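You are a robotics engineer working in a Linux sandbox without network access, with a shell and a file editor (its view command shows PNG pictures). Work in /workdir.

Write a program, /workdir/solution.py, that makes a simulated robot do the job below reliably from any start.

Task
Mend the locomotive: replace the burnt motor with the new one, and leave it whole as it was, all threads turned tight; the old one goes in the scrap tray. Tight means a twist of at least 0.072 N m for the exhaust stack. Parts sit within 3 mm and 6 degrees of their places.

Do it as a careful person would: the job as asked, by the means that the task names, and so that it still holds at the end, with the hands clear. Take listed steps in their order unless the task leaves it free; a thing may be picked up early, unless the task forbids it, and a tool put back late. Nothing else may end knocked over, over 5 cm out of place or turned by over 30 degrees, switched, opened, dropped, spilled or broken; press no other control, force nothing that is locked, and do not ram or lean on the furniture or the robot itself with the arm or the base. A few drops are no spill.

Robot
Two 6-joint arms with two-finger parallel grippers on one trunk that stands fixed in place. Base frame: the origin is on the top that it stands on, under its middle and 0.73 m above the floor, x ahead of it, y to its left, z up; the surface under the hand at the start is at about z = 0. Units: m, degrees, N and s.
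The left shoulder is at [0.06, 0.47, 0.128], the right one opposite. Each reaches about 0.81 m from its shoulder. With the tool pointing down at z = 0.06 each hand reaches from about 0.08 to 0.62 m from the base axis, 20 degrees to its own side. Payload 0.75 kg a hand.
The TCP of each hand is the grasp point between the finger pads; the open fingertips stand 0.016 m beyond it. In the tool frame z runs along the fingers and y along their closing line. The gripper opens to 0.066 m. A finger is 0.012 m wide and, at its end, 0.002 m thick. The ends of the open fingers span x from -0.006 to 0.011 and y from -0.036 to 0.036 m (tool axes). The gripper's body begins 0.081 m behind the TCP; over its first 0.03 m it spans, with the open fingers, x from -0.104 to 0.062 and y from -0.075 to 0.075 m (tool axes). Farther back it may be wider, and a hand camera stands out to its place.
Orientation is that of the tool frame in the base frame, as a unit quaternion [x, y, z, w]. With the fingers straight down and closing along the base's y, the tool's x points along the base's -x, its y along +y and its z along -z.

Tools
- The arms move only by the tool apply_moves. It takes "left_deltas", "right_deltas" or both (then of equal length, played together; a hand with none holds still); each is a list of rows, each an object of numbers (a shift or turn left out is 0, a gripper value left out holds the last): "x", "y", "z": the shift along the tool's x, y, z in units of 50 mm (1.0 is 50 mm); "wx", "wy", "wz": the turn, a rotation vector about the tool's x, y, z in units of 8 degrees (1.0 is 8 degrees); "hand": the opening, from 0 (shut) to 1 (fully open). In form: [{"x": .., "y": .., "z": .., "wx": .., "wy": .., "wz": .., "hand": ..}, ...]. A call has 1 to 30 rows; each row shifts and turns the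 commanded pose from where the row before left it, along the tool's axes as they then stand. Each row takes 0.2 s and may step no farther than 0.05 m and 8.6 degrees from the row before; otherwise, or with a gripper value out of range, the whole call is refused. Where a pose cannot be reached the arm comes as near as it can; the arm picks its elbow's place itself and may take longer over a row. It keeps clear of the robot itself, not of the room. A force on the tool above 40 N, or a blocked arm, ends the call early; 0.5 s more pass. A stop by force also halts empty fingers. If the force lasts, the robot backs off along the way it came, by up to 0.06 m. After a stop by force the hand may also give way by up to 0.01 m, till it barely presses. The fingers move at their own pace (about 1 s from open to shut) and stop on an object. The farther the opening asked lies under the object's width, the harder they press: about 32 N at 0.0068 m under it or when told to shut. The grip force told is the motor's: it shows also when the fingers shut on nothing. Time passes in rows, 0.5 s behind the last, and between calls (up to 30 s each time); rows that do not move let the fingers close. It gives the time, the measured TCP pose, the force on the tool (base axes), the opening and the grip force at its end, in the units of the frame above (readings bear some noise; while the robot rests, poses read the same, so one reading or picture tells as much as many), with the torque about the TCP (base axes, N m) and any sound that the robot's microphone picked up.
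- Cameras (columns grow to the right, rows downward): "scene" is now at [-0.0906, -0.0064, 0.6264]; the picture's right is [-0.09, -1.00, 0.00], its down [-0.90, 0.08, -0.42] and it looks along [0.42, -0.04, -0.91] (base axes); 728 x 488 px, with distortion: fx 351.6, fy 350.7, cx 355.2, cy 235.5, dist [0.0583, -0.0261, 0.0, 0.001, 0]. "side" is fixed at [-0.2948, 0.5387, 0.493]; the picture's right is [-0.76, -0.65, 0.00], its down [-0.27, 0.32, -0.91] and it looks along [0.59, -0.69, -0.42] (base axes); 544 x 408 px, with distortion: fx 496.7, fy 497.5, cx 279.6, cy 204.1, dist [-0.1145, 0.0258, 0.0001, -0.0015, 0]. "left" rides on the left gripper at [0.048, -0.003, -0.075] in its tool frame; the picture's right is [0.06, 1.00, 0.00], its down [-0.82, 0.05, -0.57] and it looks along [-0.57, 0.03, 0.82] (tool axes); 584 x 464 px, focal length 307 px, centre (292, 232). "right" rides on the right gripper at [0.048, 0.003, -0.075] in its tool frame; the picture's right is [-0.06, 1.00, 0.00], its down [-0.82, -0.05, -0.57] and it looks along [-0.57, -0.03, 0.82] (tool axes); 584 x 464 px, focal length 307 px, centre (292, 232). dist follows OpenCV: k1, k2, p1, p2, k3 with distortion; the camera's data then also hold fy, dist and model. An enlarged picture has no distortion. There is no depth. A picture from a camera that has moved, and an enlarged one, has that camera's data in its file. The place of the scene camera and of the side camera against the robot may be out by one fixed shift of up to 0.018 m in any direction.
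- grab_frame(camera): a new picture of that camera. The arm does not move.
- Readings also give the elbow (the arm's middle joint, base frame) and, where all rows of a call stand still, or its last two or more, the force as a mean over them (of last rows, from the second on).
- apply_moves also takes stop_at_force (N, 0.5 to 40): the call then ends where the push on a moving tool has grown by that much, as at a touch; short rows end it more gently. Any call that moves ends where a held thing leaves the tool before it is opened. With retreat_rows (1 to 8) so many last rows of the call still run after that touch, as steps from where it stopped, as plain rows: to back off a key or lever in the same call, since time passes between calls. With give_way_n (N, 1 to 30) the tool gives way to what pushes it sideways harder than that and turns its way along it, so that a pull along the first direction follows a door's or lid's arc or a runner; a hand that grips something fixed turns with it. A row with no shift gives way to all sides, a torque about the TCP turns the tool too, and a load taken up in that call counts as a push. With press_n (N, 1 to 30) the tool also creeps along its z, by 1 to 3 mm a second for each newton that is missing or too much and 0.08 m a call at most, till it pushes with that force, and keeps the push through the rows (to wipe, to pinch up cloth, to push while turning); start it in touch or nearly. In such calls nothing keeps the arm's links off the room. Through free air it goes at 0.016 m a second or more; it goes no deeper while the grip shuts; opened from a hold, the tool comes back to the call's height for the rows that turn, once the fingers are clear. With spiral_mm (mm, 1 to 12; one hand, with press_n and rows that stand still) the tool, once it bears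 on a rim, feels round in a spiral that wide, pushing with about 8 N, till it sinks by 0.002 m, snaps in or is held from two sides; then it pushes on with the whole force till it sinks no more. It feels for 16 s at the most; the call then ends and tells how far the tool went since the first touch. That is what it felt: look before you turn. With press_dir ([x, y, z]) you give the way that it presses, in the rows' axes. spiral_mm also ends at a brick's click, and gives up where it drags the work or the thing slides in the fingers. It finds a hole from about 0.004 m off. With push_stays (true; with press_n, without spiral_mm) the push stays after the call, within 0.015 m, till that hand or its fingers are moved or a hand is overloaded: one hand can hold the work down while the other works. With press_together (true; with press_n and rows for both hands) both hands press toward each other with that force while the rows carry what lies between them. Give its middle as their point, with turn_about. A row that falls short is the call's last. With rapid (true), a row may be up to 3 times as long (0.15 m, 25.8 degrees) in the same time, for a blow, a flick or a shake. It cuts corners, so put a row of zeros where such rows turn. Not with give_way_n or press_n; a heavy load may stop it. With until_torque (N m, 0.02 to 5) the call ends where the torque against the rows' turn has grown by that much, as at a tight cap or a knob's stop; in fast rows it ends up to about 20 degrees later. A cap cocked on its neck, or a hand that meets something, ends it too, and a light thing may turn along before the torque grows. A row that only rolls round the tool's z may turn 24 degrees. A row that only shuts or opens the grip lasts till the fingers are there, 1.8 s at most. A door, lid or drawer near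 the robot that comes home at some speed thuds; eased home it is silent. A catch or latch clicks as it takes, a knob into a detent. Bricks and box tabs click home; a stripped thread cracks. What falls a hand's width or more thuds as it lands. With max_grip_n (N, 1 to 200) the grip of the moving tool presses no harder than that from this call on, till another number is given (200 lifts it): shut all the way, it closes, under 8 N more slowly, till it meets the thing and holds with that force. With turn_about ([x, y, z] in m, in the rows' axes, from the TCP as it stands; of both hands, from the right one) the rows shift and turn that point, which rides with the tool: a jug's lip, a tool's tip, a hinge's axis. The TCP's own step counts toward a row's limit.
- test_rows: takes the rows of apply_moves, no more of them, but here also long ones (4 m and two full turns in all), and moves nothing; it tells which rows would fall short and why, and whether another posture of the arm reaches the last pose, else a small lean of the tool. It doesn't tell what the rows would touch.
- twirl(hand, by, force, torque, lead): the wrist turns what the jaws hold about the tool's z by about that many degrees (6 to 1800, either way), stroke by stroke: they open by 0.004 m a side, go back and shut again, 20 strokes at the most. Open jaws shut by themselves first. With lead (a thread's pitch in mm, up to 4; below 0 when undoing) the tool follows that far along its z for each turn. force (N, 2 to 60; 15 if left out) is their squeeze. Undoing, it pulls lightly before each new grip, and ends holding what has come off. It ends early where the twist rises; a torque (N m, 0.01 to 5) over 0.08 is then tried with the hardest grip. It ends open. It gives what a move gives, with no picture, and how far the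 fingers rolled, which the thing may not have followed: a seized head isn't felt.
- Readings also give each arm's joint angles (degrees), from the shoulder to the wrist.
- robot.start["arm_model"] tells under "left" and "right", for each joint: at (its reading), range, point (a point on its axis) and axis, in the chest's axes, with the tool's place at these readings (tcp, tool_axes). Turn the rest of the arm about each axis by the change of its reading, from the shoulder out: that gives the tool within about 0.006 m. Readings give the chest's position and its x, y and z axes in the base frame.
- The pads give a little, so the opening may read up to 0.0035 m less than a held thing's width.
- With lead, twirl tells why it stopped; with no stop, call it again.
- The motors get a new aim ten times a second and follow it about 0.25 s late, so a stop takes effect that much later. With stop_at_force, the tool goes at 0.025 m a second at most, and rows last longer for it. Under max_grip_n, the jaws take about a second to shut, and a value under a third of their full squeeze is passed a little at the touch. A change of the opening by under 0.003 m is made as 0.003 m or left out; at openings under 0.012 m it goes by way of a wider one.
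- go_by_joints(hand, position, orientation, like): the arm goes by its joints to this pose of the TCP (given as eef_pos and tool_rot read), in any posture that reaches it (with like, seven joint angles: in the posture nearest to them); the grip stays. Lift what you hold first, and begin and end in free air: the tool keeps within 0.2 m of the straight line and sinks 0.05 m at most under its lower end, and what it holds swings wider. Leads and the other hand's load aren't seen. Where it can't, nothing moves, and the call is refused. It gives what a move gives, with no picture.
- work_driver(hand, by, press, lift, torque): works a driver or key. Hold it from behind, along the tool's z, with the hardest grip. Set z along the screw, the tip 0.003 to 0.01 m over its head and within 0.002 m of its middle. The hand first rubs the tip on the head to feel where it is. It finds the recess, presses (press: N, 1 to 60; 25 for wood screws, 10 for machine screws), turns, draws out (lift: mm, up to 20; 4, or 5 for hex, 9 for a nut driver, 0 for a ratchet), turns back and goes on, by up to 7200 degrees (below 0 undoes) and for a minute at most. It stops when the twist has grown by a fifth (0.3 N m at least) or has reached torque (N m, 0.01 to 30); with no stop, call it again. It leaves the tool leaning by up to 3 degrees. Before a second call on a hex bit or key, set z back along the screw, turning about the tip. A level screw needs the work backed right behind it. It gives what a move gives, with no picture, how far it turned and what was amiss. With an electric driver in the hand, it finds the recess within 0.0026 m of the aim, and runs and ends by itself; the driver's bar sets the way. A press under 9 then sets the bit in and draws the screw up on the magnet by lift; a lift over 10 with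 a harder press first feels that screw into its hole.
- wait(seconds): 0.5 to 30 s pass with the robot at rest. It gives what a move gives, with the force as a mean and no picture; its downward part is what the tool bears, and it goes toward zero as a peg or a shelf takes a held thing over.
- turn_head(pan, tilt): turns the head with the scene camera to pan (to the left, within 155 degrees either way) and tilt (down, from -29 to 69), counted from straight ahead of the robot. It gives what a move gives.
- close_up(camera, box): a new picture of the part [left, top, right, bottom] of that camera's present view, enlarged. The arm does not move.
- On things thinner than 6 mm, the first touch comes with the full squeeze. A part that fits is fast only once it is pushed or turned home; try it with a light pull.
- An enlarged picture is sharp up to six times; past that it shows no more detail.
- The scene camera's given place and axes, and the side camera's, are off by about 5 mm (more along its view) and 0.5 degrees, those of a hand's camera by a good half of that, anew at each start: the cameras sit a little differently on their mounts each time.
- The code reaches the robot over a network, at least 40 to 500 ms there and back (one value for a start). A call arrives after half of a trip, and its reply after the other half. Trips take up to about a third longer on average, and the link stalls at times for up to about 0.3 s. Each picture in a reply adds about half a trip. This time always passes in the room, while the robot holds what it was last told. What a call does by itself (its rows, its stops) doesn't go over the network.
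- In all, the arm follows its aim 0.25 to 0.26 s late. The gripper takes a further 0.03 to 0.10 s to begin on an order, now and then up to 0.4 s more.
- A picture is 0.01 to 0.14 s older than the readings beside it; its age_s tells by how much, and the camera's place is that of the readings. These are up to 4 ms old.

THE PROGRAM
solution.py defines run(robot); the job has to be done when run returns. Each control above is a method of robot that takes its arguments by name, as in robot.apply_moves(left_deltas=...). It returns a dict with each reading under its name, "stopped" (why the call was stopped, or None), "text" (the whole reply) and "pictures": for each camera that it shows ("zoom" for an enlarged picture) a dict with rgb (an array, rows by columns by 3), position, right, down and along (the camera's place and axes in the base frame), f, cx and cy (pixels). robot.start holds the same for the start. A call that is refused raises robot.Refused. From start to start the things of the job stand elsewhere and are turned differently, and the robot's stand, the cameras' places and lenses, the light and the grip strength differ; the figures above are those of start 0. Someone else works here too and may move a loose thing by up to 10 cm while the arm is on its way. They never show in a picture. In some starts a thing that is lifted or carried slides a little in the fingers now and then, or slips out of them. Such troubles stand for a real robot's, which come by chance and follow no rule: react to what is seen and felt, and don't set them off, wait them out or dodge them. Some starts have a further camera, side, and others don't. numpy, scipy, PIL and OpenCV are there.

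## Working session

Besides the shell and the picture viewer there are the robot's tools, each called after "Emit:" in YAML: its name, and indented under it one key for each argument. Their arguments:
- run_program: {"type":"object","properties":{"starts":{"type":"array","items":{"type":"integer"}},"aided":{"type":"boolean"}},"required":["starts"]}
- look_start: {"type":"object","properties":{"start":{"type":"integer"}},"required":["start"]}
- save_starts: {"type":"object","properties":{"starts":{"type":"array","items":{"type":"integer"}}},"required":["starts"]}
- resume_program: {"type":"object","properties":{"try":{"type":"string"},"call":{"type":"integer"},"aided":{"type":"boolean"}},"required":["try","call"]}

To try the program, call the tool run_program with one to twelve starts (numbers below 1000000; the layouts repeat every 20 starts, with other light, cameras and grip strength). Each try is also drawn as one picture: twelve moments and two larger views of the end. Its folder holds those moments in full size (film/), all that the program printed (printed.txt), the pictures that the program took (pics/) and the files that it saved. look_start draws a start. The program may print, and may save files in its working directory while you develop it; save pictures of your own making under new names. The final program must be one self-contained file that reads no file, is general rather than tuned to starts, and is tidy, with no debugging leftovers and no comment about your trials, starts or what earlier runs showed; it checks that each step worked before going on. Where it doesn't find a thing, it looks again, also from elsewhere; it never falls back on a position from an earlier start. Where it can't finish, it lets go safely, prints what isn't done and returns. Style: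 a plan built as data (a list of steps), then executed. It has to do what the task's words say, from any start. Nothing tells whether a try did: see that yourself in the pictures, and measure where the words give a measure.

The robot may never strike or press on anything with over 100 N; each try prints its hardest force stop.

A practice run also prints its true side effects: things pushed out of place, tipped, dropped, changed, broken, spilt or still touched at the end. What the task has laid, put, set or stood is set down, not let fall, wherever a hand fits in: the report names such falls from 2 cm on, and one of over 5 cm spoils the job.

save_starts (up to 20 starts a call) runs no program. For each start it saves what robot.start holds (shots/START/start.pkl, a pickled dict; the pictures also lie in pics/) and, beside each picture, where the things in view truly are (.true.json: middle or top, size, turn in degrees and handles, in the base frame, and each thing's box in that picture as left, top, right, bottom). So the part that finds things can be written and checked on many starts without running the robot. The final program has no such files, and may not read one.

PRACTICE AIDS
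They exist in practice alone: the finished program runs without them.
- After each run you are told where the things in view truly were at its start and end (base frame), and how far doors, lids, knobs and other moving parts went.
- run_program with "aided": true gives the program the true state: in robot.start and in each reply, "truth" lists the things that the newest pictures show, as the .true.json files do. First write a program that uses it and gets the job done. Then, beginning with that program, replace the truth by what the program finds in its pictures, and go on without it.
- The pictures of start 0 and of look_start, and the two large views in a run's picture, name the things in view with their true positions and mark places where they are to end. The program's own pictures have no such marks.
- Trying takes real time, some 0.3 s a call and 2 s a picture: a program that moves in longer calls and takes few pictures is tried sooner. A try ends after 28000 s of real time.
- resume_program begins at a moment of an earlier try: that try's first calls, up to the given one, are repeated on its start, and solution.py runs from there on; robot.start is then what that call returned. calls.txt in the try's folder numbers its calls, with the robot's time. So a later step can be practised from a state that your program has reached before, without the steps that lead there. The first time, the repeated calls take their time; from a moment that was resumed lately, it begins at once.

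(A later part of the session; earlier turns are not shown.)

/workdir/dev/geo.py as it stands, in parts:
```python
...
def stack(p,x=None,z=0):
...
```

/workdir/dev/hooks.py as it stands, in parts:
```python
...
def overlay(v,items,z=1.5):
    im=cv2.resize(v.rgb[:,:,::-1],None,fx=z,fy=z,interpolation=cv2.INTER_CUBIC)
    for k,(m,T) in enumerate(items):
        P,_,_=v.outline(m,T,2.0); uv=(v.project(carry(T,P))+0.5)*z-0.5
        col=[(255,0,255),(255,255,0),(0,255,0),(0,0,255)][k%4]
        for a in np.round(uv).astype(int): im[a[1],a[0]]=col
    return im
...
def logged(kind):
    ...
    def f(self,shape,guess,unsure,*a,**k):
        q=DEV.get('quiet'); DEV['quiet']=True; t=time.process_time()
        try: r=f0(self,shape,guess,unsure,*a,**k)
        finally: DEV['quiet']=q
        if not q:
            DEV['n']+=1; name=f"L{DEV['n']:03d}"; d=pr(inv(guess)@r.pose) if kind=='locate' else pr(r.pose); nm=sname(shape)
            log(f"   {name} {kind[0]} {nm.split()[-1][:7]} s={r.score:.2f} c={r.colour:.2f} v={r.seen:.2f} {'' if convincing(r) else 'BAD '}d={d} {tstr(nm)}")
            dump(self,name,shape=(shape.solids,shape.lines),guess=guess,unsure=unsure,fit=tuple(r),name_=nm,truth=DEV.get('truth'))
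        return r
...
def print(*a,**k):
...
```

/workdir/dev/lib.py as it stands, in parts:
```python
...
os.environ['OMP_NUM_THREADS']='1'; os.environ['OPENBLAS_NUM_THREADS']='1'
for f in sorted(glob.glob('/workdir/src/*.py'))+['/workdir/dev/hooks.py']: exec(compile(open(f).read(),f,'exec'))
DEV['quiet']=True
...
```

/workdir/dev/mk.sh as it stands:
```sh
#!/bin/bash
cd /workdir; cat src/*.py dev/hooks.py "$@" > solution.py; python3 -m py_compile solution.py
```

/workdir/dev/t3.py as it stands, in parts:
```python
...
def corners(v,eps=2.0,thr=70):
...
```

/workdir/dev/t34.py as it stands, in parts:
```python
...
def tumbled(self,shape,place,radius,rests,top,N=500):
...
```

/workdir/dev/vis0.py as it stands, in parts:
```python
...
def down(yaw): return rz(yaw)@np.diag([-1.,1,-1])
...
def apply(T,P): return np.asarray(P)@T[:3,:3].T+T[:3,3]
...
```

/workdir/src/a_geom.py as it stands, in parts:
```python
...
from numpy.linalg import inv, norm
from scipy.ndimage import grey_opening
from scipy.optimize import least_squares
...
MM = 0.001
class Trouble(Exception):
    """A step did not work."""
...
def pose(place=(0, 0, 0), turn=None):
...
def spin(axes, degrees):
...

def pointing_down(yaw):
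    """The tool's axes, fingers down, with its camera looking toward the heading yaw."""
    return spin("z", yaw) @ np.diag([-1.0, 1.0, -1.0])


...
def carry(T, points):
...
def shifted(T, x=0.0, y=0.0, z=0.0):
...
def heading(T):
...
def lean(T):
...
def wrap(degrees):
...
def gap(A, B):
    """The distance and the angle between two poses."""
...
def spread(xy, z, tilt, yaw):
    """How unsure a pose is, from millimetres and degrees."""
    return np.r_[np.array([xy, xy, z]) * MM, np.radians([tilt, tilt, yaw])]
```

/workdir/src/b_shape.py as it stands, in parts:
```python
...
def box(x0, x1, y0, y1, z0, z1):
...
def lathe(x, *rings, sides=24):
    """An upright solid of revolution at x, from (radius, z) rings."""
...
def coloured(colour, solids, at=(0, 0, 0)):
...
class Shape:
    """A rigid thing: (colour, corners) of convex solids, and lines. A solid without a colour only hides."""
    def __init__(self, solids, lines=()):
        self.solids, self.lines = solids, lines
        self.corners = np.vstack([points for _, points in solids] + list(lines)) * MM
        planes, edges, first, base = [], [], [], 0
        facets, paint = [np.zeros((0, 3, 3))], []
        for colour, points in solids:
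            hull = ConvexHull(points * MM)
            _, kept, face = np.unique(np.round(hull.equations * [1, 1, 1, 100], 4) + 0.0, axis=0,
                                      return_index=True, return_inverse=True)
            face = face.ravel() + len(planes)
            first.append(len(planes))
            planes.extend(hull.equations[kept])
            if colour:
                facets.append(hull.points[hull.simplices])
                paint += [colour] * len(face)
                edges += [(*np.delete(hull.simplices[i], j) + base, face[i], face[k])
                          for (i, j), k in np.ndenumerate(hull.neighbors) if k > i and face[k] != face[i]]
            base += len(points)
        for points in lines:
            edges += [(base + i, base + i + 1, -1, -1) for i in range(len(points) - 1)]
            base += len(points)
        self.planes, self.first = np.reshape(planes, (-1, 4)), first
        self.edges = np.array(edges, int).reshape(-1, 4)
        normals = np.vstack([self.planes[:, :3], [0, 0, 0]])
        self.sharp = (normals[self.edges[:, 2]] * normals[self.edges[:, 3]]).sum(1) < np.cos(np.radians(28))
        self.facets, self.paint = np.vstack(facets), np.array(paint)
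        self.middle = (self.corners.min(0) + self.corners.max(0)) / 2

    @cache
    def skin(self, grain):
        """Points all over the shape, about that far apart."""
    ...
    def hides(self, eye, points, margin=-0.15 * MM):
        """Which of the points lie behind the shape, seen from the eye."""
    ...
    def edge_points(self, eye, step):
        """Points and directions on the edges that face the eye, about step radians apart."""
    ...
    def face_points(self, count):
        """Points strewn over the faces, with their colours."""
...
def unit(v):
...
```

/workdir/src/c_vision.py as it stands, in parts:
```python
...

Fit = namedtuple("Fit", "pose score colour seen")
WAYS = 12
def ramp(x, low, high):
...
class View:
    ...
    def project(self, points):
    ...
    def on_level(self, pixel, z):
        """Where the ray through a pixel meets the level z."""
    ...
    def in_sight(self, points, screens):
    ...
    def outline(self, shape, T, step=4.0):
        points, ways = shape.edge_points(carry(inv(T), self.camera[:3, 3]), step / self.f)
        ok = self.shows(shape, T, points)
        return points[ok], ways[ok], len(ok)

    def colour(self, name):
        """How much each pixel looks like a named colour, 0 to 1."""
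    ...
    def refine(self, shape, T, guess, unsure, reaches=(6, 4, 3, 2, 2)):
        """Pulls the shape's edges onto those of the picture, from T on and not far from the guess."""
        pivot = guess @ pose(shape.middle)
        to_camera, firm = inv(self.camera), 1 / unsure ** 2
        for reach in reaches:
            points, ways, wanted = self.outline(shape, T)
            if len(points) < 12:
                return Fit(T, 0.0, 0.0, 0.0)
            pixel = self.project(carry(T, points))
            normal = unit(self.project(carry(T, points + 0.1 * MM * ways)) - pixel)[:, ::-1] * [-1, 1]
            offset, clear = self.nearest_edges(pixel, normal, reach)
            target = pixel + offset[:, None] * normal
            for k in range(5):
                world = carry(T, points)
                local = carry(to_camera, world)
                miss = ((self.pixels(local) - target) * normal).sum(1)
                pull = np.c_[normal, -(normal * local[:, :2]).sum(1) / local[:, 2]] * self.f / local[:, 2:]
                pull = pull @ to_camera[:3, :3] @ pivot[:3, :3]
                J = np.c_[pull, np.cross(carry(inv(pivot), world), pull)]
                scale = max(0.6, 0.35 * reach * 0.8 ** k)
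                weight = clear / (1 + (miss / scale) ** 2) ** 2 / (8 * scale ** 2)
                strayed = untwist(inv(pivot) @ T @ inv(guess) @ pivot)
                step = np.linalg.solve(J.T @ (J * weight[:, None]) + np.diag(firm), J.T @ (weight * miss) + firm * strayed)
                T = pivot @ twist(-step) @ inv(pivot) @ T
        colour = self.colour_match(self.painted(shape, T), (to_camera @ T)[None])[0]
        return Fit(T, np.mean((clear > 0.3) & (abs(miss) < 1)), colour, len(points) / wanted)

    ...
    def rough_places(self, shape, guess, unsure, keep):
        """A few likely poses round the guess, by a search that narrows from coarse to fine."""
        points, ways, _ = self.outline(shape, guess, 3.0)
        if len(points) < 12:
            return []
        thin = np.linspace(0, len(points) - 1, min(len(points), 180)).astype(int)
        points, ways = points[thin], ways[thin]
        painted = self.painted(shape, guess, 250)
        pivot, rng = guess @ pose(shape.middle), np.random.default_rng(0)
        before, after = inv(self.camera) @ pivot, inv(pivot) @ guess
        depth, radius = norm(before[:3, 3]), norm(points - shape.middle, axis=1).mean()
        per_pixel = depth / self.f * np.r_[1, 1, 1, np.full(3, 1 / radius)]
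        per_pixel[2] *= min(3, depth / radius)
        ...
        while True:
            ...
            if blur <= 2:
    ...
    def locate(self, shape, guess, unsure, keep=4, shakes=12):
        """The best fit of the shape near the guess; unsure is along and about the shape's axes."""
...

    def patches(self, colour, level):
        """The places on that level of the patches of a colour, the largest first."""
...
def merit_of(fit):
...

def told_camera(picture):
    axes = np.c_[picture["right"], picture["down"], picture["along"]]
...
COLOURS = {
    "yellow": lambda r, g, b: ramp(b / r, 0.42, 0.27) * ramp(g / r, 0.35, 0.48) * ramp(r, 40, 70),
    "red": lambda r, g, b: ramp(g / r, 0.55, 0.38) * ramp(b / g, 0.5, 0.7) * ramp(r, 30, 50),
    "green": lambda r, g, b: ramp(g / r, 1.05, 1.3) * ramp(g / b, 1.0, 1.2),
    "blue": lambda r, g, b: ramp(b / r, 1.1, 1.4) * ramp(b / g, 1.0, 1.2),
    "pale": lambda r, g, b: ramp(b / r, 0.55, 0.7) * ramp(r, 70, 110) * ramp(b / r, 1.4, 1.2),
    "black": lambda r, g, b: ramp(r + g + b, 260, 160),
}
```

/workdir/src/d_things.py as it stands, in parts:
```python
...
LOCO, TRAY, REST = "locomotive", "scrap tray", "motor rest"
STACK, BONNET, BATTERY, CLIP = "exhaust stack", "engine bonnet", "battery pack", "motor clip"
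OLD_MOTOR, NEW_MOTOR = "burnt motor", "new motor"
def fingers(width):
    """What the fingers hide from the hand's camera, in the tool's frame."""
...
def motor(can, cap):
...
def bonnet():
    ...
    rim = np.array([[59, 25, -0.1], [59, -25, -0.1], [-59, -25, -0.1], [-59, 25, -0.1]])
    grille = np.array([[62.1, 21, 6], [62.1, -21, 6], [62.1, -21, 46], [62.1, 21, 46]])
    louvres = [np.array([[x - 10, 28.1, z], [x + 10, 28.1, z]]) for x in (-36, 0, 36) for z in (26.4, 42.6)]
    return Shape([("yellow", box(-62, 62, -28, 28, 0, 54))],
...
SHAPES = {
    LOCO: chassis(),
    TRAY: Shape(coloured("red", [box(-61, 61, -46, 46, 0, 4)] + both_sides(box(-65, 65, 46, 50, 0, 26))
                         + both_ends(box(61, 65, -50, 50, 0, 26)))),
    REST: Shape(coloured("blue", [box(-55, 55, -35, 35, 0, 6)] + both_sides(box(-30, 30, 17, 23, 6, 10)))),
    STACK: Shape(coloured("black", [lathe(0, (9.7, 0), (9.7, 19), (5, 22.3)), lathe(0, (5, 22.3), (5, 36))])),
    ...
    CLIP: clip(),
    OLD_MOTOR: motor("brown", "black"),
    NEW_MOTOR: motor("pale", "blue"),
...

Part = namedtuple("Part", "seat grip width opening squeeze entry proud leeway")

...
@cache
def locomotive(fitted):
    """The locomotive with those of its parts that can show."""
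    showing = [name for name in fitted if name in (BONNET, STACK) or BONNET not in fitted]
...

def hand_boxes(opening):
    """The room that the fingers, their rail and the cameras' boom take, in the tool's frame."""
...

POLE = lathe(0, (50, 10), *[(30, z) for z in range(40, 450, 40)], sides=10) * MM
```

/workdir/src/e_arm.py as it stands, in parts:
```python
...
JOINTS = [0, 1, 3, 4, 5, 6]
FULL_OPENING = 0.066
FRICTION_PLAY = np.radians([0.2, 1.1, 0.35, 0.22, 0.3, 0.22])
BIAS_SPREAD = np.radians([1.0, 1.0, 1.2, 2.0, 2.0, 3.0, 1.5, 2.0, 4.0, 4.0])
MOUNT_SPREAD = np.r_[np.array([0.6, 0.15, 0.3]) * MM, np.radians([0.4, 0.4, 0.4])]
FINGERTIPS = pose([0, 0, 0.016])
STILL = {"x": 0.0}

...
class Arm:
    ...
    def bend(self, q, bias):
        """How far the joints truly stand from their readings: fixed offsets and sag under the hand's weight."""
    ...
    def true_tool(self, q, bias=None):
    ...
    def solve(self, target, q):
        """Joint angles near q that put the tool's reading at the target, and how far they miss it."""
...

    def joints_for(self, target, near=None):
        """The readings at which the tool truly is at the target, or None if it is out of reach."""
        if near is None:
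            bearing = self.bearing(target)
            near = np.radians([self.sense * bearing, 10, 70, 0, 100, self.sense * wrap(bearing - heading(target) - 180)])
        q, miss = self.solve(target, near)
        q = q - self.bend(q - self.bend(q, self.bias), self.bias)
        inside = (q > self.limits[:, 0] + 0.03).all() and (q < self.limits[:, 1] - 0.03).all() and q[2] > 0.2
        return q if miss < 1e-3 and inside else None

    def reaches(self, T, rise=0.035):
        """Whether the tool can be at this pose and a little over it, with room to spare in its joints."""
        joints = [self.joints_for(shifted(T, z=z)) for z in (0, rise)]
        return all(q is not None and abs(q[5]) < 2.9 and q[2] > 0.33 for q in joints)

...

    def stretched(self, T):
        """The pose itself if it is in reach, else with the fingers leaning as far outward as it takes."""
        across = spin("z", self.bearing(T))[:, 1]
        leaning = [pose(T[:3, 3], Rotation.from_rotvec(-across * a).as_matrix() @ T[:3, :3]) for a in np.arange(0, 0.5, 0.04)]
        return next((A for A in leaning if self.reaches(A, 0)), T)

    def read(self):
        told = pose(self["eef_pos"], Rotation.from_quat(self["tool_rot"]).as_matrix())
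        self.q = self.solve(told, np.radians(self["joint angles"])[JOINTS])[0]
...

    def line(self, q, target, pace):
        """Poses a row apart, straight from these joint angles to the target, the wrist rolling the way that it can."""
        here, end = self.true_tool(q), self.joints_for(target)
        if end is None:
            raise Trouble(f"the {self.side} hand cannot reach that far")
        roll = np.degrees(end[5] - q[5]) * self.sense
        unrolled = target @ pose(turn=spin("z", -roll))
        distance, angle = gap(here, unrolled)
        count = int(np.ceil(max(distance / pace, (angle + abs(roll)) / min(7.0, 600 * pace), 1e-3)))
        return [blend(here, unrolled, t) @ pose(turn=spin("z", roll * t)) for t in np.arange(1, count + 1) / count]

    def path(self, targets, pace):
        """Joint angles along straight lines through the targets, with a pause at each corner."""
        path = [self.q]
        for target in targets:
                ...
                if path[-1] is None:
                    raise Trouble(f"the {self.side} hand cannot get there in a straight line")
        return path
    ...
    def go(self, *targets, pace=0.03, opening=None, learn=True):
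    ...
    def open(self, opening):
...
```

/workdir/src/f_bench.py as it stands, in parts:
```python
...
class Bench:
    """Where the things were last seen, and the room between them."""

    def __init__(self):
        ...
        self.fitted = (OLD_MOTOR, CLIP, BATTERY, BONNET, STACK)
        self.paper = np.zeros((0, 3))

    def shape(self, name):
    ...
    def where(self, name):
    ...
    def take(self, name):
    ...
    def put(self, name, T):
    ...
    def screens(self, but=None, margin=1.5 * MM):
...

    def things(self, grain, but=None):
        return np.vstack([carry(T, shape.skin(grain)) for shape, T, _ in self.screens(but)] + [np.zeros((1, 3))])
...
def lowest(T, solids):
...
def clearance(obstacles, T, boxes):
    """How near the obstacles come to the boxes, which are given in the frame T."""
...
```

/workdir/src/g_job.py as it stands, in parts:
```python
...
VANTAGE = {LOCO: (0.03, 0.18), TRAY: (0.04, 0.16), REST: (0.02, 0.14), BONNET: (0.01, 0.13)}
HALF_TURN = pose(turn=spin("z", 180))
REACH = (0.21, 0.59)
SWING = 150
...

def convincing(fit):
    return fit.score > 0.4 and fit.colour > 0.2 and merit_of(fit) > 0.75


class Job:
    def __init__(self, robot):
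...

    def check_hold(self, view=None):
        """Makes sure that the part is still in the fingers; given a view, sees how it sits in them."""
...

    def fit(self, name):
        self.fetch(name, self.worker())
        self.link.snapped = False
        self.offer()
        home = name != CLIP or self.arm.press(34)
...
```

View /workdir/pics/v.png

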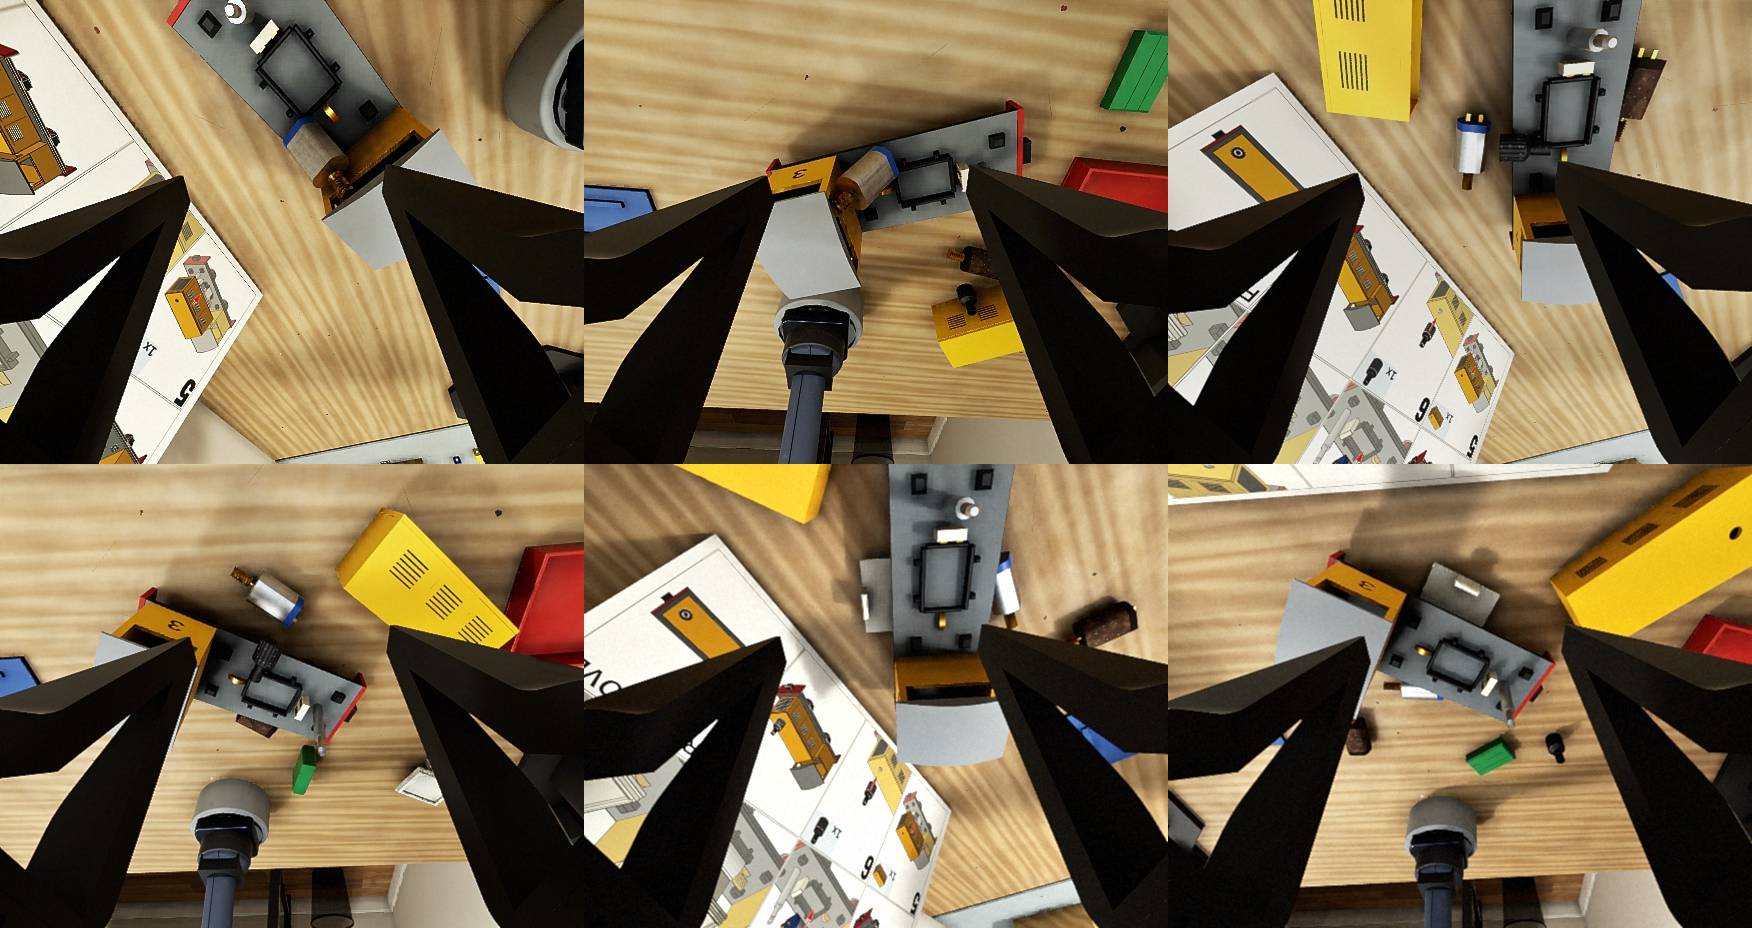

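```bash
cd /workdir; mkdir -p dev/v2; cp src/*.py dev/v2/; python3 - <<'E'
import re
def sub(f,a,b,n=1):
    s=open(f).read(); assert s.count(a)>=1,(f,a); 
    if n==1: assert s.count(a)==1,(f,a,s.count(a))
    open(f,'w').write(s.replace(a,b))
A,B,C,D,E_,F,G=['src/'+n for n in 'a_geom.py b_shape.py c_vision.py d_things.py e_arm.py f_bench.py g_job.py'.split()]
sub(A,"from scipy.ndimage import grey_opening","from scipy.ndimage import gaussian_filter, grey_opening, maximum_filter")
sub(A,'''def pointing_down(yaw):''','''def swing(start, end):
    """The shortest turn that takes one direction to another."""
    return Rotation.align_vectors([end], [start])[0]


def pointing_down(yaw):''')
sub(A,'''    return np.r_[np.array([xy, xy, z]) * MM, np.radians([tilt, tilt, yaw])]
''','''    return np.r_[np.array([xy, xy, z]) * MM, np.radians([tilt, tilt, yaw])]


def in_axes(T, unsure):
    """The same spread, along and about the axes of a pose."""
    return np.sqrt(unsure.reshape(2, 3) ** 2 @ T[:3, :3] ** 2).ravel()


def first(pair):
    return pair[0]
''')
sub(B,'''        self.middle = (self.corners.min(0) + self.corners.max(0)) / 2
''','''        self.middle, self.size = (self.corners.min(0) + self.corners.max(0)) / 2, norm(np.ptp(self.corners, axis=0))

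    def laid(self, down, turn=np.eye(3)):
        """The shape's pose on the table, turned on the shortest way till that side of it is down."""
        T = pose(turn=swing(turn @ down, [0, 0, -1]).as_matrix() @ turn) @ pose(-self.middle)
        return shifted(T, z=-carry(T, self.corners)[:, 2].min())

    def turned(self, turn):
        """The move that turns the shape about its middle."""
        return pose(self.middle, turn) @ pose(-self.middle)
''')
sub(C,'"pose score colour seen"','"pose score colour length"')
sub(C,"        return points[ok], ways[ok], len(ok)\n","        return points[ok], ways[ok]\n")
sub(C,"points, ways, wanted = self.outline(shape, T)","points, ways = self.outline(shape, T)")
sub(C,"points, ways, _ = self.outline(shape, guess, 3.0)","points, ways = self.outline(shape, guess, 3.0)")
sub(C,"        return Fit(T, np.mean((clear > 0.3) & (abs(miss) < 1)), colour, len(points) / wanted)",
"        return Fit(T, np.mean((clear > 0.3) & (abs(miss) < 1)), colour, local[:, 2].sum() / self.f / shape.size)")
sub(C,'''    def patches(self, colour, level):''','''    def tumbled(self, shape, place, rests):
        """The best fit of the shape lying about at a place: on one of the sides that it rests on, or any way up."""
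        rng, eye, pixel = np.random.default_rng(0), self.camera[:3, 3], self.project(place)
        blur = 0.055 * shape.size * self.f / norm(place - eye)
        points, paint = shape.face_points(80)
        painted = {name: points[paint == name] for name in COLOURS if (paint == name).any()}
        lies = [(pose(turn=spin("z", yaw)) @ shape.laid(down), 0.0) for down in rests for yaw in range(0, 360, 15)]
        lies += [(shape.laid(-turn[2], turn), rng.uniform(0, 0.012)) for turn in Rotation.random(500, rng).as_matrix()]
        found = []
        for T, rise in lies:
            T = shifted(T, *self.on_level(pixel, place[2] + rise + carry(T, shape.middle)[2])[:2], place[2] + rise)
            points, ways = shape.edge_points(carry(inv(T), eye), 2 * blur / self.f)
            ok = ~shape.hides(carry(inv(T), eye), points)
            trials = np.tile(T, (200, 1, 1))
            trials[:, :2, 3] += rng.normal(size=(200, 2)) * shape.size / 6
            likeness = self.likeness(points[ok], ways[ok], painted, inv(self.camera) @ trials, blur)
            found.append((likeness.max(), trials[likeness.argmax()]))
        unsure = spread(60 * shape.size, 60 * shape.size, 9, 9)
        fits = sorted((self.locate(shape, T, unsure, 2, 0) for _, T in sorted(found, key=first)[-24:]), key=evidence)
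        return max((self.locate(shape, fit.pose, 0.7 * unsure, 3, 6) for fit in fits[-4:]), key=evidence)

    def blobs(self, colour, radius, paper):
        """(strength, place) of the spots of about that radius where the table, short of the paper, has that colour."""
        x, y = np.meshgrid(np.arange(-0.15, 0.75, 3 * MM), np.arange(-0.65, 0.65, 3 * MM))
        table, eye = np.stack([x, y, 0 * x], axis=2), self.camera[:3, 3]
        seen = (x < np.interp(y, paper[:, 1], paper[:, 0])) & (np.hypot(x, y) > 0.055)
        seen &= np.hypot(x - eye[0], y - eye[1]) < 1.5 * eye[2]
        seen[seen] = self.in_sight(table[seen], self.screens)
        if not seen.any():
            return []
        rgb = cv2.remap(self.image, self.project(table).astype(np.float32), None, cv2.INTER_LINEAR) + 1
        match = COLOURS[colour](*cv2.split(rgb * WOOD / np.median(rgb[seen], axis=0) + 6)) * seen
        near, wide = (gaussian_filter(match, blur) / np.maximum(gaussian_filter(seen * 1.0, blur), least)
                      for blur, least in ((0.23 * radius / MM, 0.6), (0.58 * radius / MM, 0.3)))
        strength = near - 0.9 * wide
        peak = (strength == maximum_filter(strength, int(radius / MM))) & (strength > 0.05)
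        return list(zip(strength[peak], table[peak]))

    def patches(self, colour, level):''')
sub(C,'''def told_camera(picture):''','''def evidence(fit):
    """How much speaks for a fit: the edges found, less those missed, and the colours."""
    return (0.43 * fit.score - 0.18) * fit.length + 0.5 * fit.colour


def agreement(views, shape, T):
    """Fits the shape to one view after the other. Gives all the evidence, the pose, and the second best score."""
    fits = []
    for view in views:
        fits.append(view.locate(shape, T, spread(2.5, 2.5, 3, 3), 1, 2))
        T = fits[-1].pose if fits[-1].score > 0.5 else T
    return sum(map(evidence, fits)), T, sorted(fit.score * convincing(fit) for fit in fits)[-2:][0]


def convincing(fit):
    return fit.score > 0.4 and fit.colour > 0.2 and merit_of(fit) > 0.75


def told_camera(picture):''')
sub(C,'''    "black": lambda r, g, b: ramp(r + g + b, 260, 160),
}
''','''    "black": lambda r, g, b: ramp(r + g + b, 260, 160),
    "sooty": lambda r, g, b: ramp(r + g + b, 300, 60),
    "white": lambda r, g, b: ramp(b / r, 0.6, 0.75) * ramp(r + g + b, 220, 450),
}
WOOD = np.array([190.0, 145.0, 95.0])
MISTAKEN_FOR = {"sooty": ("black", "dark"), "white": ("pale", "grey", "blue")}
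''')
sub(G,'''def convincing(fit):
    return fit.score > 0.4 and fit.colour > 0.2 and merit_of(fit) > 0.75


''','')
sub(D,"[[62.1, 21, 6], [62.1, -21, 6], [62.1, -21, 46], [62.1, 21, 46]]","[[62.1, 20, 7], [62.1, -20, 7], [62.1, -20, 47], [62.1, 20, 47]]")
sub(D,"[[x - 10, 28.1, z], [x + 10, 28.1, z]]) for x in (-36, 0, 36) for z in (26.4, 42.6)]","[[x - 10, 28.5, z], [x + 10, 28.5, z]]) for x in (-36, 0, 36) for z in (25.7, 41.9)]")
sub(D,'motor("brown", "black")','motor("black", "black")')
sub('dev/hooks.py',"v={r.seen:.2f}","v={r.length:.1f}")
sub('dev/hooks.py',"P,_,_=v.outline","P,_=v.outline")
E
grep -n "random" src/*.py; python3 -c "import scipy; print(scipy.__version__)"; python3 -c "
from scipy.spatial.transform import Rotation; import numpy as np, inspect
print(Rotation.random(2,np.random.default_rng(0)).as_quat()); print(Rotation.align_vectors([[0,0,-1]],[[0,0,1]])[0].as_rotvec(), Rotation.align_vectors([[0,0,-1]],[[0,0,-1]])[0].as_rotvec())"
```

```text
src/b_shape.py:109:        rng = np.random.default_rng(0)
src/c_vision.py:158:        pivot, rng = guess @ pose(shape.middle), np.random.default_rng(0)
src/c_vision.py:181:        middle, rng = pose(shape.middle), np.random.default_rng(0)
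src/c_vision.py:203:        rng, eye, pixel = np.random.default_rng(0), self.camera[:3, 3], self.project(place)
src/c_vision.py:208:        lies += [(shape.laid(-turn[2], turn), rng.uniform(0, 0.012)) for turn in Rotation.random(500, rng).as_matrix()]
1.16.1
[[ 0.18651688 -0.19597346  0.9500471   0.15561606]
 [-0.30849493  0.20824458  0.75098079  0.54542913]]
[0.         3.14159265 0.        ] [0. 0. 0.]
```

```bash
cd /workdir; cat > dev/ed.py <<'E'
def sub(f,a,b,n=1):
    s=open(f).read(); assert s.count(a)>=1,(f,a)
    if n==1: assert s.count(a)==1,(f,a,s.count(a))
    open(f,'w').write(s.replace(a,b))
def between(f,a,b,new):
    s=open(f).read(); assert s.count(a)==1,(f,a,s.count(a)); i=s.index(a); j=s.index(b,i) if b else len(s)
    open(f,'w').write(s[:i]+new+s[j:])
A,B,C,D,E,F,G=['/workdir/src/'+n for n in 'a_geom.py b_shape.py c_vision.py d_things.py e_arm.py f_bench.py g_job.py'.split()]
E
cd dev; python3 - <<'E_'
from ed import *
sub(C,"colour, local[:, 2].sum() / self.f / shape.size)","colour, 4 * local[:, 2].sum() / self.f / shape.size)")
sub(C,"(0.43 * fit.score - 0.18) * fit.length","(0.5 * fit.score - 0.2) * fit.length")
between(D,'Part = namedtuple(','@cache\ndef locomotive','''Grip = namedtuple("Grip", "pose width")
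Part = namedtuple("Part", "seat grip squeeze entry proud leeway")


def part(seat, grip, width, squeeze, entry, proud, leeway=(6, 5, 6, 6)):
    """Where a part sits in the locomotive, how it is held, how far over its seat it meets its guides,
    how far over it it may stand once it is in them, and how far it may be out of place in the fingers."""
    return Part(pose(np.array(seat) * MM), Grip(pose(np.array(grip) * MM, pointing_down(180)), width * MM),
                squeeze, entry * MM, proud * MM, spread(*leeway))


PARTS = {
    STACK: part(seat=(68, 0, 92), grip=(0, 0, 21), width=19.4, squeeze=30, entry=6, proud=6.5, leeway=(1.8, 5, 2.5, 90)),
    BONNET: part(seat=(26, 0, 38), grip=(-2, 0, 44), width=56, squeeze=22, entry=9, proud=3),
    BATTERY: part(seat=(22, 0, 64), grip=(-3, 0, 22), width=32, squeeze=20, entry=4.5, proud=2.2),
    CLIP: part(seat=(22, 0, 38), grip=(-3, 0, 32), width=45, squeeze=32, entry=8, proud=3.5),
    OLD_MOTOR: part(seat=(22, 0, 38), grip=(-3, 0, 25.5), width=28, squeeze=22, entry=6.4, proud=4.1),
    NEW_MOTOR: part(seat=(22, 0, 38), grip=(-3, 0, 25.5), width=28, squeeze=22, entry=6.4, proud=4.1),
}
BUILD = (NEW_MOTOR, CLIP, BATTERY, BONNET, STACK)
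THREAD_LENGTH = 5 * MM

# How a part is dealt with once it has fallen. spot: its most telling colour and the radius of that.
# rests: the sides that it can lie on, the best first, each group with how far off it may be let go.
# pinches: the line that the fingers can close along, the width there, and points between the pads.
# twins: the turns that leave it as it was.
Loose = namedtuple("Loose", "spot rests pinches twins")
X, Y, Z = np.eye(3)


def loose_motor(spot):
    rolled = [spin("x", roll) @ -Z for roll in (53, -53, 127, -127, 90, -90)]
    pinches = [(spin("x", roll) @ Y, 28, [(-3, 0, 11)]) for roll in (0, 20, -20, 40, -40)] + [(Z, 22, [(-3, 0, 11)])]
    return Loose(spot, [(24, -Z, Z), (8, *rolled[:4]), (8, *rolled[4:])], pinches, [spin("x", 0), spin("x", 180)])


LOOSE = {
    STACK: Loose(("sooty", 9 * MM), [(12, -Z), (44, X, -X)], [(Y, 19.4, [(0, 0, 7), (0, 0, 12)])],
                 [spin("z", turn) for turn in range(0, 360, 15)]),
    BONNET: Loose(("yellow", 28 * MM), [(20, -Z), (8, X, -X), (20, Y, -Y), (20, Z)],
                  [(Y, 56, list(product((-42, 0, 42), [0], (16, 38)))), (Z, 54, list(product((-42, 0, 42), (-20, 20), [27])))],
                  [np.eye(3)]),
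    BATTERY: Loose(("green", 14 * MM), [(40, -Z), (8, X, -X, Y, -Y), (40, Z)],
                   [(Y, 32, list(product((-14, 0, 14), [0], (5, 11)))), (X, 52, list(product([0], (-8, 8), (5, 11))))],
                   [np.eye(3)]),
    CLIP: Loose(("white", 16 * MM), [(12, -Z), (36, spin("y", 49) @ -Z, spin("y", -49) @ -Z), (8, Y, -Y), (40, Z)],
                [(Y, 45, [(0, 0, 9), (0, 0, 18)]), (X, 60, [(0, -12, 26), (0, 12, 26)])], [np.eye(3)]),
    OLD_MOTOR: loose_motor(("sooty", 13 * MM)),
    NEW_MOTOR: loose_motor(("blue", 5 * MM)),
}


''')
between(D,'def hand_boxes(opening):',None,'''POLE = lathe(0, (50, 10), *[(30, z) for z in range(40, 450, 40)], sides=10) * MM


# ---------------------------------------------------------------------------------- grips

FULL_OPENING = 0.066
FINGERTIPS, PADS = pose([0, 0, 0.016]), pose([0.005, 0, 0.012])
HALF_TURN = pose(turn=spin("z", 180))
MOST_TILT, MOST_SLANT = 62, 36


def opening_for(width):
    return min(width + 12 * MM, FULL_OPENING)


def hand_boxes(opening):
    """The room that the fingers, their rail and the cameras' boom take, in the tool's frame."""
    half = opening / 2 / MM
    return [box(-12, 17, -half - 16, half + 16, -15, 16) * MM, box(-24, 30, -half - 32, half + 32, -48, -15) * MM,
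            box(-40, 40, -77, 77, -250, -60) * MM, box(-104, 62, -28, 28, -250, -75) * MM]


@cache
def hand(width):
    """The hand, opened for a thing of that width."""
    opening = opening_for(width)
    return Shape(fingers(opening).solids + coloured(None, [corners / MM for corners in hand_boxes(opening)[2:]]))


def tightness(room):
    """What it costs to work with so little room."""
    return np.inf if room < -1.5 * MM else max(0, 3 - room / MM) * 0.7


def strain(T, width, floor=0.0):
    """What it costs to have the hand lean as it does at T, so near the floor."""
    tilt = 180 - lean(T)
    if tilt > MOST_TILT or abs(T[2, 1]) > np.sin(np.radians(MOST_SLANT)):
        return np.inf
    return (tilt / 64) ** 2 + tightness((hand(width).corners @ T[2, :3]).min() + T[2, 3] - floor)


def way_out(T, corners):
    """The shift, along the fingers' faces and as steeply up as they allow, that takes them clear of a part."""
    way = unit(Z - T[:3, 1] * T[2, 1])
    return way * max(0.033, ((corners - (T @ FINGERTIPS)[:3, 3]) @ way).max() + 2 * MM)


def best_rest(name, grip):
    """How the hand best lays down a part held so: the cost, its pose as it is let go, and as it comes to rest."""
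    shape, rests, hanging = SHAPES[name], LOOSE[name].rests, grip.pose[:3, 2]
    ways = [(3 * len(rests), hanging, hanging)]
    for rank, (slack, *sides) in enumerate(rests):
        for side in [side for side in sides if side @ hanging > np.cos(np.radians(MOST_TILT + slack))]:
            axis = unit(np.cross(side, hanging))
            for short in range(0, slack + 1, 4):
                down = Rotation.from_rotvec(axis * np.radians(short)).apply(side)
                ways.append((3 * rank + short / slack + strain(shape.laid(down) @ grip.pose, grip.width), down, side))
    cost, down, side = min(ways, key=first)
    return cost, shape.laid(down), shape.laid(side, shape.laid(down)[:3, :3])


@cache
def grips(name):
    """(cost, grip) of the ways to hold a part: the usual one, and pinches by how near to upright they can bring it."""
    shape, usual = SHAPES[name], PARTS[name].grip
    found = [(-4, usual), (-3, Grip(HALF_TURN @ usual.pose, usual.width))]
    for line, width, points in LOOSE[name].pinches:
        for point, sign, angle in product(np.array(points) * MM, (1, -1), range(0, 360, 8)):
            grip = Grip(pose(point, swing(Y, sign * line).as_matrix() @ spin("y", angle)) @ inv(PADS), width * MM)
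            if clearance(shape.skin(8 * MM), grip.pose, hand_boxes(0)[2:]) > 3 * MM:
                found.append((best_rest(name, grip)[0] + 6 * norm(point - shape.middle), grip))
    return found


def ways_to_take(name, T):
    """(cost, pose of the part, grip) for the grips that suit a part as it lies at T, the best first."""
    shape, ways = SHAPES[name], []
    low = lowest(T, [shape.corners])
    for twin in LOOSE[name].twins:
        lie = T @ shape.turned(twin)
        ways += [(cost + strain(lie @ grip.pose, grip.width, low * (low < 0.012)) + 0.01 * norm(twin - np.eye(3)), lie, grip)
                 for cost, grip in grips(name)]
    return sorted((way for way in ways if way[0] < np.inf), key=first)

''')
sub(E,'FULL_OPENING = 0.066\n','')
sub(E,'FINGERTIPS = pose([0, 0, 0.016])\n','')
sub(G,'HALF_TURN = pose(turn=spin("z", 180))\n','')
E_
cat > t40.py <<'E'
from lib import *
import time
for name in PARTS:
    t=time.time(); g=grips(name); print(name,len(g),round(time.time()-t,1))
    shape=SHAPES[name]
    extra=[spin('x',a)@-Z for a in (30,40,68,80)] if 'motor' in name and name!=CLIP else [X] if name==CLIP else []
    for side in [s for _,*ss in LOOSE[name].rests for s in ss]+extra:
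        T=shape.laid(side); t=time.time(); w=ways_to_take(name,T); dt=time.time()-t
        if not w: print('   ',side,'NONE'); continue
        c,lie,grip=w[0]; k,a,b=best_rest(name,grip); P=lie@grip.pose
        print('   ',side,f"n={len(w)} cost {c:.1f} w{grip.width*1000:.0f} pt",(carry(grip.pose,PADS[:3,3])*1000).round(),'pick d',-P[2,:3],'put d',-(a@grip.pose)[2,:3],'rest',-b[2,:3],'short',round(gap(a,b)[1]),f'{dt:.1f}s')
E
python3 t40.py
```

```text
exhaust stack 182 0.3
    [-0. -0. -1.] n=1344 cost -4.0 w19 pt [ 5. -0.  9.] pick d [-0. -0.  1.] put d [-0. -0.  1.] rest [-0. -0. -1.] short 0 0.0s
    [1. 0. 0.] n=300 cost 1.0 w19 pt [ 0.  0. 12.] pick d [-0.62 -0.    0.79] put d [ 0.79 -0.    0.62] rest [-0. -0. -1.] short 0 0.0s
    [-1. -0. -0.] n=300 cost 1.0 w19 pt [ 0.  0. 12.] pick d [-0.62 -0.    0.79] put d [ 0.79 -0.    0.62] rest [-0. -0. -1.] short 0 0.0s
engine bonnet 780 0.8
    [-0. -0. -1.] n=150 cost -4.0 w56 pt [ 3. -0. 32.] pick d [-0. -0.  1.] put d [-0. -0.  1.] rest [-0. -0. -1.] short 0 0.0s
    [1. 0. 0.] n=219 cost 1.1 w56 pt [ 0.  0. 38.] pick d [-0.72 -0.    0.69] put d [ 0.69 -0.    0.72] rest [-0. -0. -1.] short 0 0.0s
    [-1. -0. -0.] n=225 cost 1.1 w56 pt [ 0.  0. 38.] pick d [ 0.72 -0.    0.69] put d [-0.69 -0.    0.72] rest [-0. -0. -1.] short 0 0.0s
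    [0. 1. 0.] n=135 cost 4.1 w54 pt [  0. -20.  27.] pick d [-0.69 -0.    0.72] put d [ 0.72 -0.    0.69] rest [-1. -0. -0.] short 0 0.0s
    [-0. -1. -0.] n=135 cost 4.1 w54 pt [ 0. 20. 27.] pick d [-0.69 -0.    0.72] put d [0.72 0.   0.69] rest [-1. -0. -0.] short 0 0.0s
    [0. 0. 1.] n=142 cost 4.1 w56 pt [ 0.  0. 16.] pick d [-0.74 -0.    0.67] put d [ 0.67 -0.    0.74] rest [ 1. -0. -0.] short 0 0.0s
battery pack 902 1.3
    [-0. -0. -1.] n=222 cost -4.0 w32 pt [ 2. -0. 10.] pick d [-0. -0.  1.] put d [-0. -0.  1.] rest [-0. -0. -1.] short 0 0.0s
    [1. 0. 0.] n=170 cost 1.0 w32 pt [ 0.  0. 11.] pick d [-0.72 -0.    0.69] put d [ 0.69 -0.    0.72] rest [-0. -0. -1.] short 0 0.0s
    [-1. -0. -0.] n=170 cost 1.0 w32 pt [ 0.  0. 11.] pick d [-0.72 -0.    0.69] put d [ 0.69 -0.    0.72] rest [-0. -0. -1.] short 0 0.0s
    [0. 1. 0.] n=110 cost 1.0 w52 pt [ 0. -8. 11.] pick d [-0.72  0.    0.69] put d [ 0.69 -0.    0.72] rest [-0. -0. -1.] short 0 0.0s
    [-0. -1. -0.] n=110 cost 1.0 w52 pt [ 0.  8. 11.] pick d [-0.72 -0.    0.69] put d [ 0.69 -0.    0.72] rest [-0. -0. -1.] short 0 0.0s
    [0. 0. 1.] n=230 cost 4.0 w32 pt [0. 0. 5.] pick d [0.74 0.   0.67] put d [-0.67  0.    0.74] rest [ 1. -0. -0.] short 0 0.0s
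motor clip 362 0.7
    [-0. -0. -1.] n=112 cost -4.0 w45 pt [ 2. -0. 20.] pick d [-0. -0.  1.] put d [-0. -0.  1.] rest [-0. -0. -1.] short 0 0.0s
    [-0.75  0.   -0.66] n=56 cost -2.4 w45 pt [-2.  0. 20.] pick d [ 0.75 -0.    0.66] put d [-0. -0.  1.] rest [-0. -0. -1.] short 0 0.0s
    [ 0.75  0.   -0.66] n=56 cost -3.4 w45 pt [ 2. -0. 20.] pick d [ 0.75 -0.    0.66] put d [-0. -0.  1.] rest [-0. -0. -1.] short 0 0.0s
    [0. 1. 0.] n=56 cost 1.1 w60 pt [  0. -12.  26.] pick d [0.72 0.   0.69] put d [-0.69 -0.    0.72] rest [-0. -0. -1.] short 0 0.0s
    [-0. -1. -0.] n=56 cost 1.1 w60 pt [  0. -12.  26.] pick d [ 0.72 -0.    0.69] put d [-0.69 -0.    0.72] rest [-0. -0. -1.] short 0 0.0s
    [0. 0. 1.] n=82 cost 5.1 w45 pt [ 0.  0. 18.] pick d [ 0.83 -0.    0.56] put d [-0.73 -0.    0.68] rest [-0.75 -0.   -0.66] short 28 0.0s
    [1. 0. 0.] n=58 cost 1.0 w45 pt [ 0.  0. 18.] pick d [-0.72 -0.    0.69] put d [ 0.69 -0.    0.72] rest [-0. -0. -1.] short 0 0.0s
burnt motor 542 0.6
    [-0. -0. -1.] n=82 cost -4.0 w28 pt [ 2. -0. 14.] pick d [-0. -0.  1.] put d [-0. -0.  1.] rest [-0. -0. -1.] short 0 0.0s
    [0. 0. 1.] n=82 cost -4.0 w28 pt [ 2. -0. 14.] pick d [ 0. -0.  1.] put d [-0. -0.  1.] rest [-0. -0. -1.] short 0 0.0s
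    [ 0.   0.8 -0.6] n=52 cost 1.0 w28 pt [-3.  0. 11.] pick d [-0.14 -0.22  0.96] put d [-0.06  0.35  0.94] rest [-0. -0. -1.] short 20 0.0s
    [ 0.  -0.8 -0.6] n=52 cost 1.0 w28 pt [-3.  0. 11.] pick d [-0.14  0.22  0.96] put d [-0.06 -0.35  0.94] rest [-0.  0. -1.] short 20 0.0s
    [0.  0.8 0.6] n=52 cost 1.0 w28 pt [-3.  0. 11.] pick d [-0.14  0.22  0.96] put d [-0.06 -0.35  0.94] rest [-0. -0.  1.] short 20 0.0s
    [ 0.  -0.8  0.6] n=52 cost 1.0 w28 pt [-3.  0. 11.] pick d [-0.14 -0.22  0.96] put d [-0.06  0.35  0.94] rest [-0.  0.  1.] short 20 0.0s
    [ 0.  1. -0.] n=54 cost 5.4 w22 pt [-3.  0. 11.] pick d [-0.28  0.    0.96] put d [-0.18 -0.5   0.85] rest [-0.   0.8  0.6] short 8 0.0s
    [ 0. -1. -0.] n=54 cost 5.4 w22 pt [-3.  0. 11.] pick d [-0.28 -0.    0.96] put d [-0.18  0.5   0.85] rest [-0.  -0.8  0.6] short 8 0.0s
    [ 0.    0.5  -0.87] n=116 cost -2.6 w28 pt [ 2. -0. 14.] pick d [-0.   -0.5   0.87] put d [-0. -0.  1.] rest [-0. -0. -1.] short 0 0.0s
    [ 0.    0.64 -0.77] n=102 cost 0.8 w28 pt [-3.  0. 11.] pick d [-0.   -0.34  0.94] put d [-0.    0.21  0.98] rest [-0. -0. -1.] short 8 0.0s
    [ 0.    0.93 -0.37] n=70 cost 3.4 w28 pt [-3.  0. 11.] pick d [-0.   -0.47  0.88] put d [-0.    0.28  0.96] rest [-0. -0. -1.] short 24 0.0s
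    [ 0.    0.98 -0.17] n=52 cost 5.5 w22 pt [-3.  0. 11.] pick d [-0.27  0.17  0.95] put d [-0.18 -0.5   0.85] rest [-0.   0.8  0.6] short 8 0.0s
new motor 542 0.6
    [-0. -0. -1.] n=82 cost -4.0 w28 pt [ 2. -0. 14.] pick d [-0. -0.  1.] put d [-0. -0.  1.] rest [-0. -0. -1.] short 0 0.0s
    [0. 0. 1.] n=82 cost -4.0 w28 pt [ 2. -0. 14.] pick d [ 0. -0.  1.] put d [-0. -0.  1.] rest [-0. -0. -1.] short 0 0.0s
    [ 0.   0.8 -0.6] n=52 cost 1.0 w28 pt [-3.  0. 11.] pick d [-0.14 -0.22  0.96] put d [-0.06  0.35  0.94] rest [-0. -0. -1.] short 20 0.0s
    [ 0.  -0.8 -0.6] n=52 cost 1.0 w28 pt [-3.  0. 11.] pick d [-0.14  0.22  0.96] put d [-0.06 -0.35  0.94] rest [-0.  0. -1.] short 20 0.0s
    [0.  0.8 0.6] n=52 cost 1.0 w28 pt [-3.  0. 11.] pick d [-0.14  0.22  0.96] put d [-0.06 -0.35  0.94] rest [-0. -0.  1.] short 20 0.0s
    [ 0.  -0.8  0.6] n=52 cost 1.0 w28 pt [-3.  0. 11.] pick d [-0.14 -0.22  0.96] put d [-0.06  0.35  0.94] rest [-0.  0.  1.] short 20 0.0s
    [ 0.  1. -0.] n=54 cost 5.4 w22 pt [-3.  0. 11.] pick d [-0.28  0.    0.96] put d [-0.18 -0.5   0.85] rest [-0.   0.8  0.6] short 8 0.0s
    [ 0. -1. -0.] n=54 cost 5.4 w22 pt [-3.  0. 11.] pick d [-0.28 -0.    0.96] put d [-0.18  0.5   0.85] rest [-0.  -0.8  0.6] short 8 0.0s
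    [ 0.    0.5  -0.87] n=116 cost -2.6 w28 pt [ 2. -0. 14.] pick d [-0.   -0.5   0.87] put d [-0. -0.  1.] rest [-0. -0. -1.] short 0 0.0s
    [ 0.    0.64 -0.77] n=102 cost 0.8 w28 pt [-3.  0. 11.] pick d [-0.   -0.34  0.94] put d [-0.    0.21  0.98] rest [-0. -0. -1.] short 8 0.0s
    [ 0.    0.93 -0.37] n=70 cost 3.4 w28 pt [-3.  0. 11.] pick d [-0.   -0.47  0.88] put d [-0.    0.28  0.96] rest [-0. -0. -1.] short 24 0.0s
    [ 0.    0.98 -0.17] n=52 cost 5.5 w22 pt [-3.  0. 11.] pick d [-0.27  0.17  0.95] put d [-0.18 -0.5   0.85] rest [-0.   0.8  0.6] short 8 0.0s
```

```bash
cd /workdir/dev; python3 - <<'E_'
from ed import *
between(E,'    def joints_for(self, target, near=None):','    def reaches(','''    def joints_for(self, target, near=None):
        """The readings at which the tool truly is at the target, or None if it is out of reach."""
        bearing = self.bearing(target)
        usual = np.radians([self.sense * bearing, 10, 70, 0, 100, self.sense * wrap(bearing - heading(target) - 180)])
        q, miss = self.solve(target, usual if near is None else near)
        if near is None:
            q[5] = np.radians(wrap(np.degrees(q[5])))
        q = q - self.bend(q - self.bend(q, self.bias), self.bias)
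        inside = (q > self.limits[:, 0] + 0.03).all() and (q < self.limits[:, 1] - 0.03).all()
        bent = q[2] > 0.2 and q[4] > 0.35
        walled = self.side == "right" and np.sin(q[1]) * np.sin(q[0]) < -ELBOW_OUT
        return q if miss < 1e-3 and inside and bent and not walled else None

''')
sub(E,'STILL = {"x": 0.0}','ELBOW_OUT = 0.33  # of the upper arm\'s length: a wall stands to the right of the robot\nSTILL = {"x": 0.0}')
between(E,'    def stretched(self, T):','    def read(self):','''    def stretched(self, T):
        """The pose itself if it is in reach, else with the fingers leaning as far outward or inward as it takes."""
        across = spin("z", self.bearing(T))[:, 1]
        leaning = (pose(T[:3, 3], Rotation.from_rotvec(across * angle).as_matrix() @ T[:3, :3])
                   for angle in sorted(np.arange(-12, 13) * 0.04, key=abs))
        return next((A for A in leaning if self.reaches(A, 0)), T)

''')
between(E,'    def line(self, q, target, pace):','    def path(','''    def line(self, q, target, pace):
        """Poses a row apart from these joint angles to the target: round the shoulder, the wrist turning as it can."""
        here, end = self.true_tool(q), self.joints_for(target)
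        if end is None:
            raise Trouble(f"the {self.side} hand cannot reach that far")
        distance, angle = gap(here, target)
        angle = max(angle, np.degrees(abs(end - q)[[0, 3, 5]].sum()))
        count = int(np.ceil(max(distance / pace, angle / min(7.0, 600 * pace), 1e-3)))
        shoulder, sweep = self.pivots[0], wrap(self.bearing(target) - self.bearing(here))
        start, stop = here[:3, 3] - shoulder, spin("z", -sweep) @ (target[:3, 3] - shoulder)
        return [pose(shoulder + spin("z", sweep * t) @ (start + t * (stop - start)), self.true_tool(q + t * (end - q))[:3, :3])
                for t in np.arange(1, count + 1) / count]

''')
sub(E,"Joint angles along straight lines through the targets","Joint angles through the targets")
sub(E,"cannot get there in a straight line","cannot get there directly")

sub(F,'''        self.paper = np.zeros((0, 3))
''','''        self.astray, self.paper = set(), np.zeros((0, 3))
''')
sub(F,'''"""Where the things were last seen, and the room between them."""''','''"""Where the things were last seen, which parts may since have gone astray, and the room between them."""''')
sub(F,'''    def fit(self, name):
        self.take(name)
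        self.fitted += (name,)
''','''    def lose(self, name):
        self.put(name, self.where(name))
        self.astray.add(name)

    def fit(self, name):
        self.take(name)
        self.astray.discard(name)
        self.fitted += (name,)
''')
sub(F,'''    def things(self, grain, but=None):''','''    def lookalikes(self, colour, but):
        """As screens, those solids of the things that could be taken for that colour."""
        alike = MISTAKEN_FOR.get(colour, (colour,))
        found = [([solid for solid in shape.solids if solid[0] in alike], T) for shape, T, _ in self.screens(but)]
        return [(Shape(solids), T, 3 * MM) for solids, T in found if solids]

    def surface(self, eye, place, but):
        """Where the line from the eye to a place on the table first meets a thing, or else the table."""
        ray = place + np.outer(np.linspace(1, 0, 200), eye - place)
        hidden = np.any([shape.hides(carry(inv(T), eye), carry(inv(T), ray)) for shape, T, _ in self.screens(but)], axis=0)
        return ray[~hidden][-1]

    def from_under(self, name):
        """The shortest level shift that takes a part out from under the locomotive."""
        points = carry(inv(self.at[LOCO]) @ self.where(name), SHAPES[name].skin(4 * MM))
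        points, half = points[points[:, 2] < 0.03], SHAPES[LOCO].corners.max(0) + 3 * MM
        ways = [way * max(0, abs(way) @ half - (points @ way).min(initial=1)) for way in (X, -X, Y, -Y)]
        return self.at[LOCO][:3, :3] @ min(ways, key=norm)

    def things(self, grain, but=None):''')
E_
python3 - <<'E_'
s=open('/workdir/src/g_job.py').read()
i=s.index('    def check_hold'); print(s[i-30:i+10])
E_
```

```text
true")

    # Handling parts

    def ch
```

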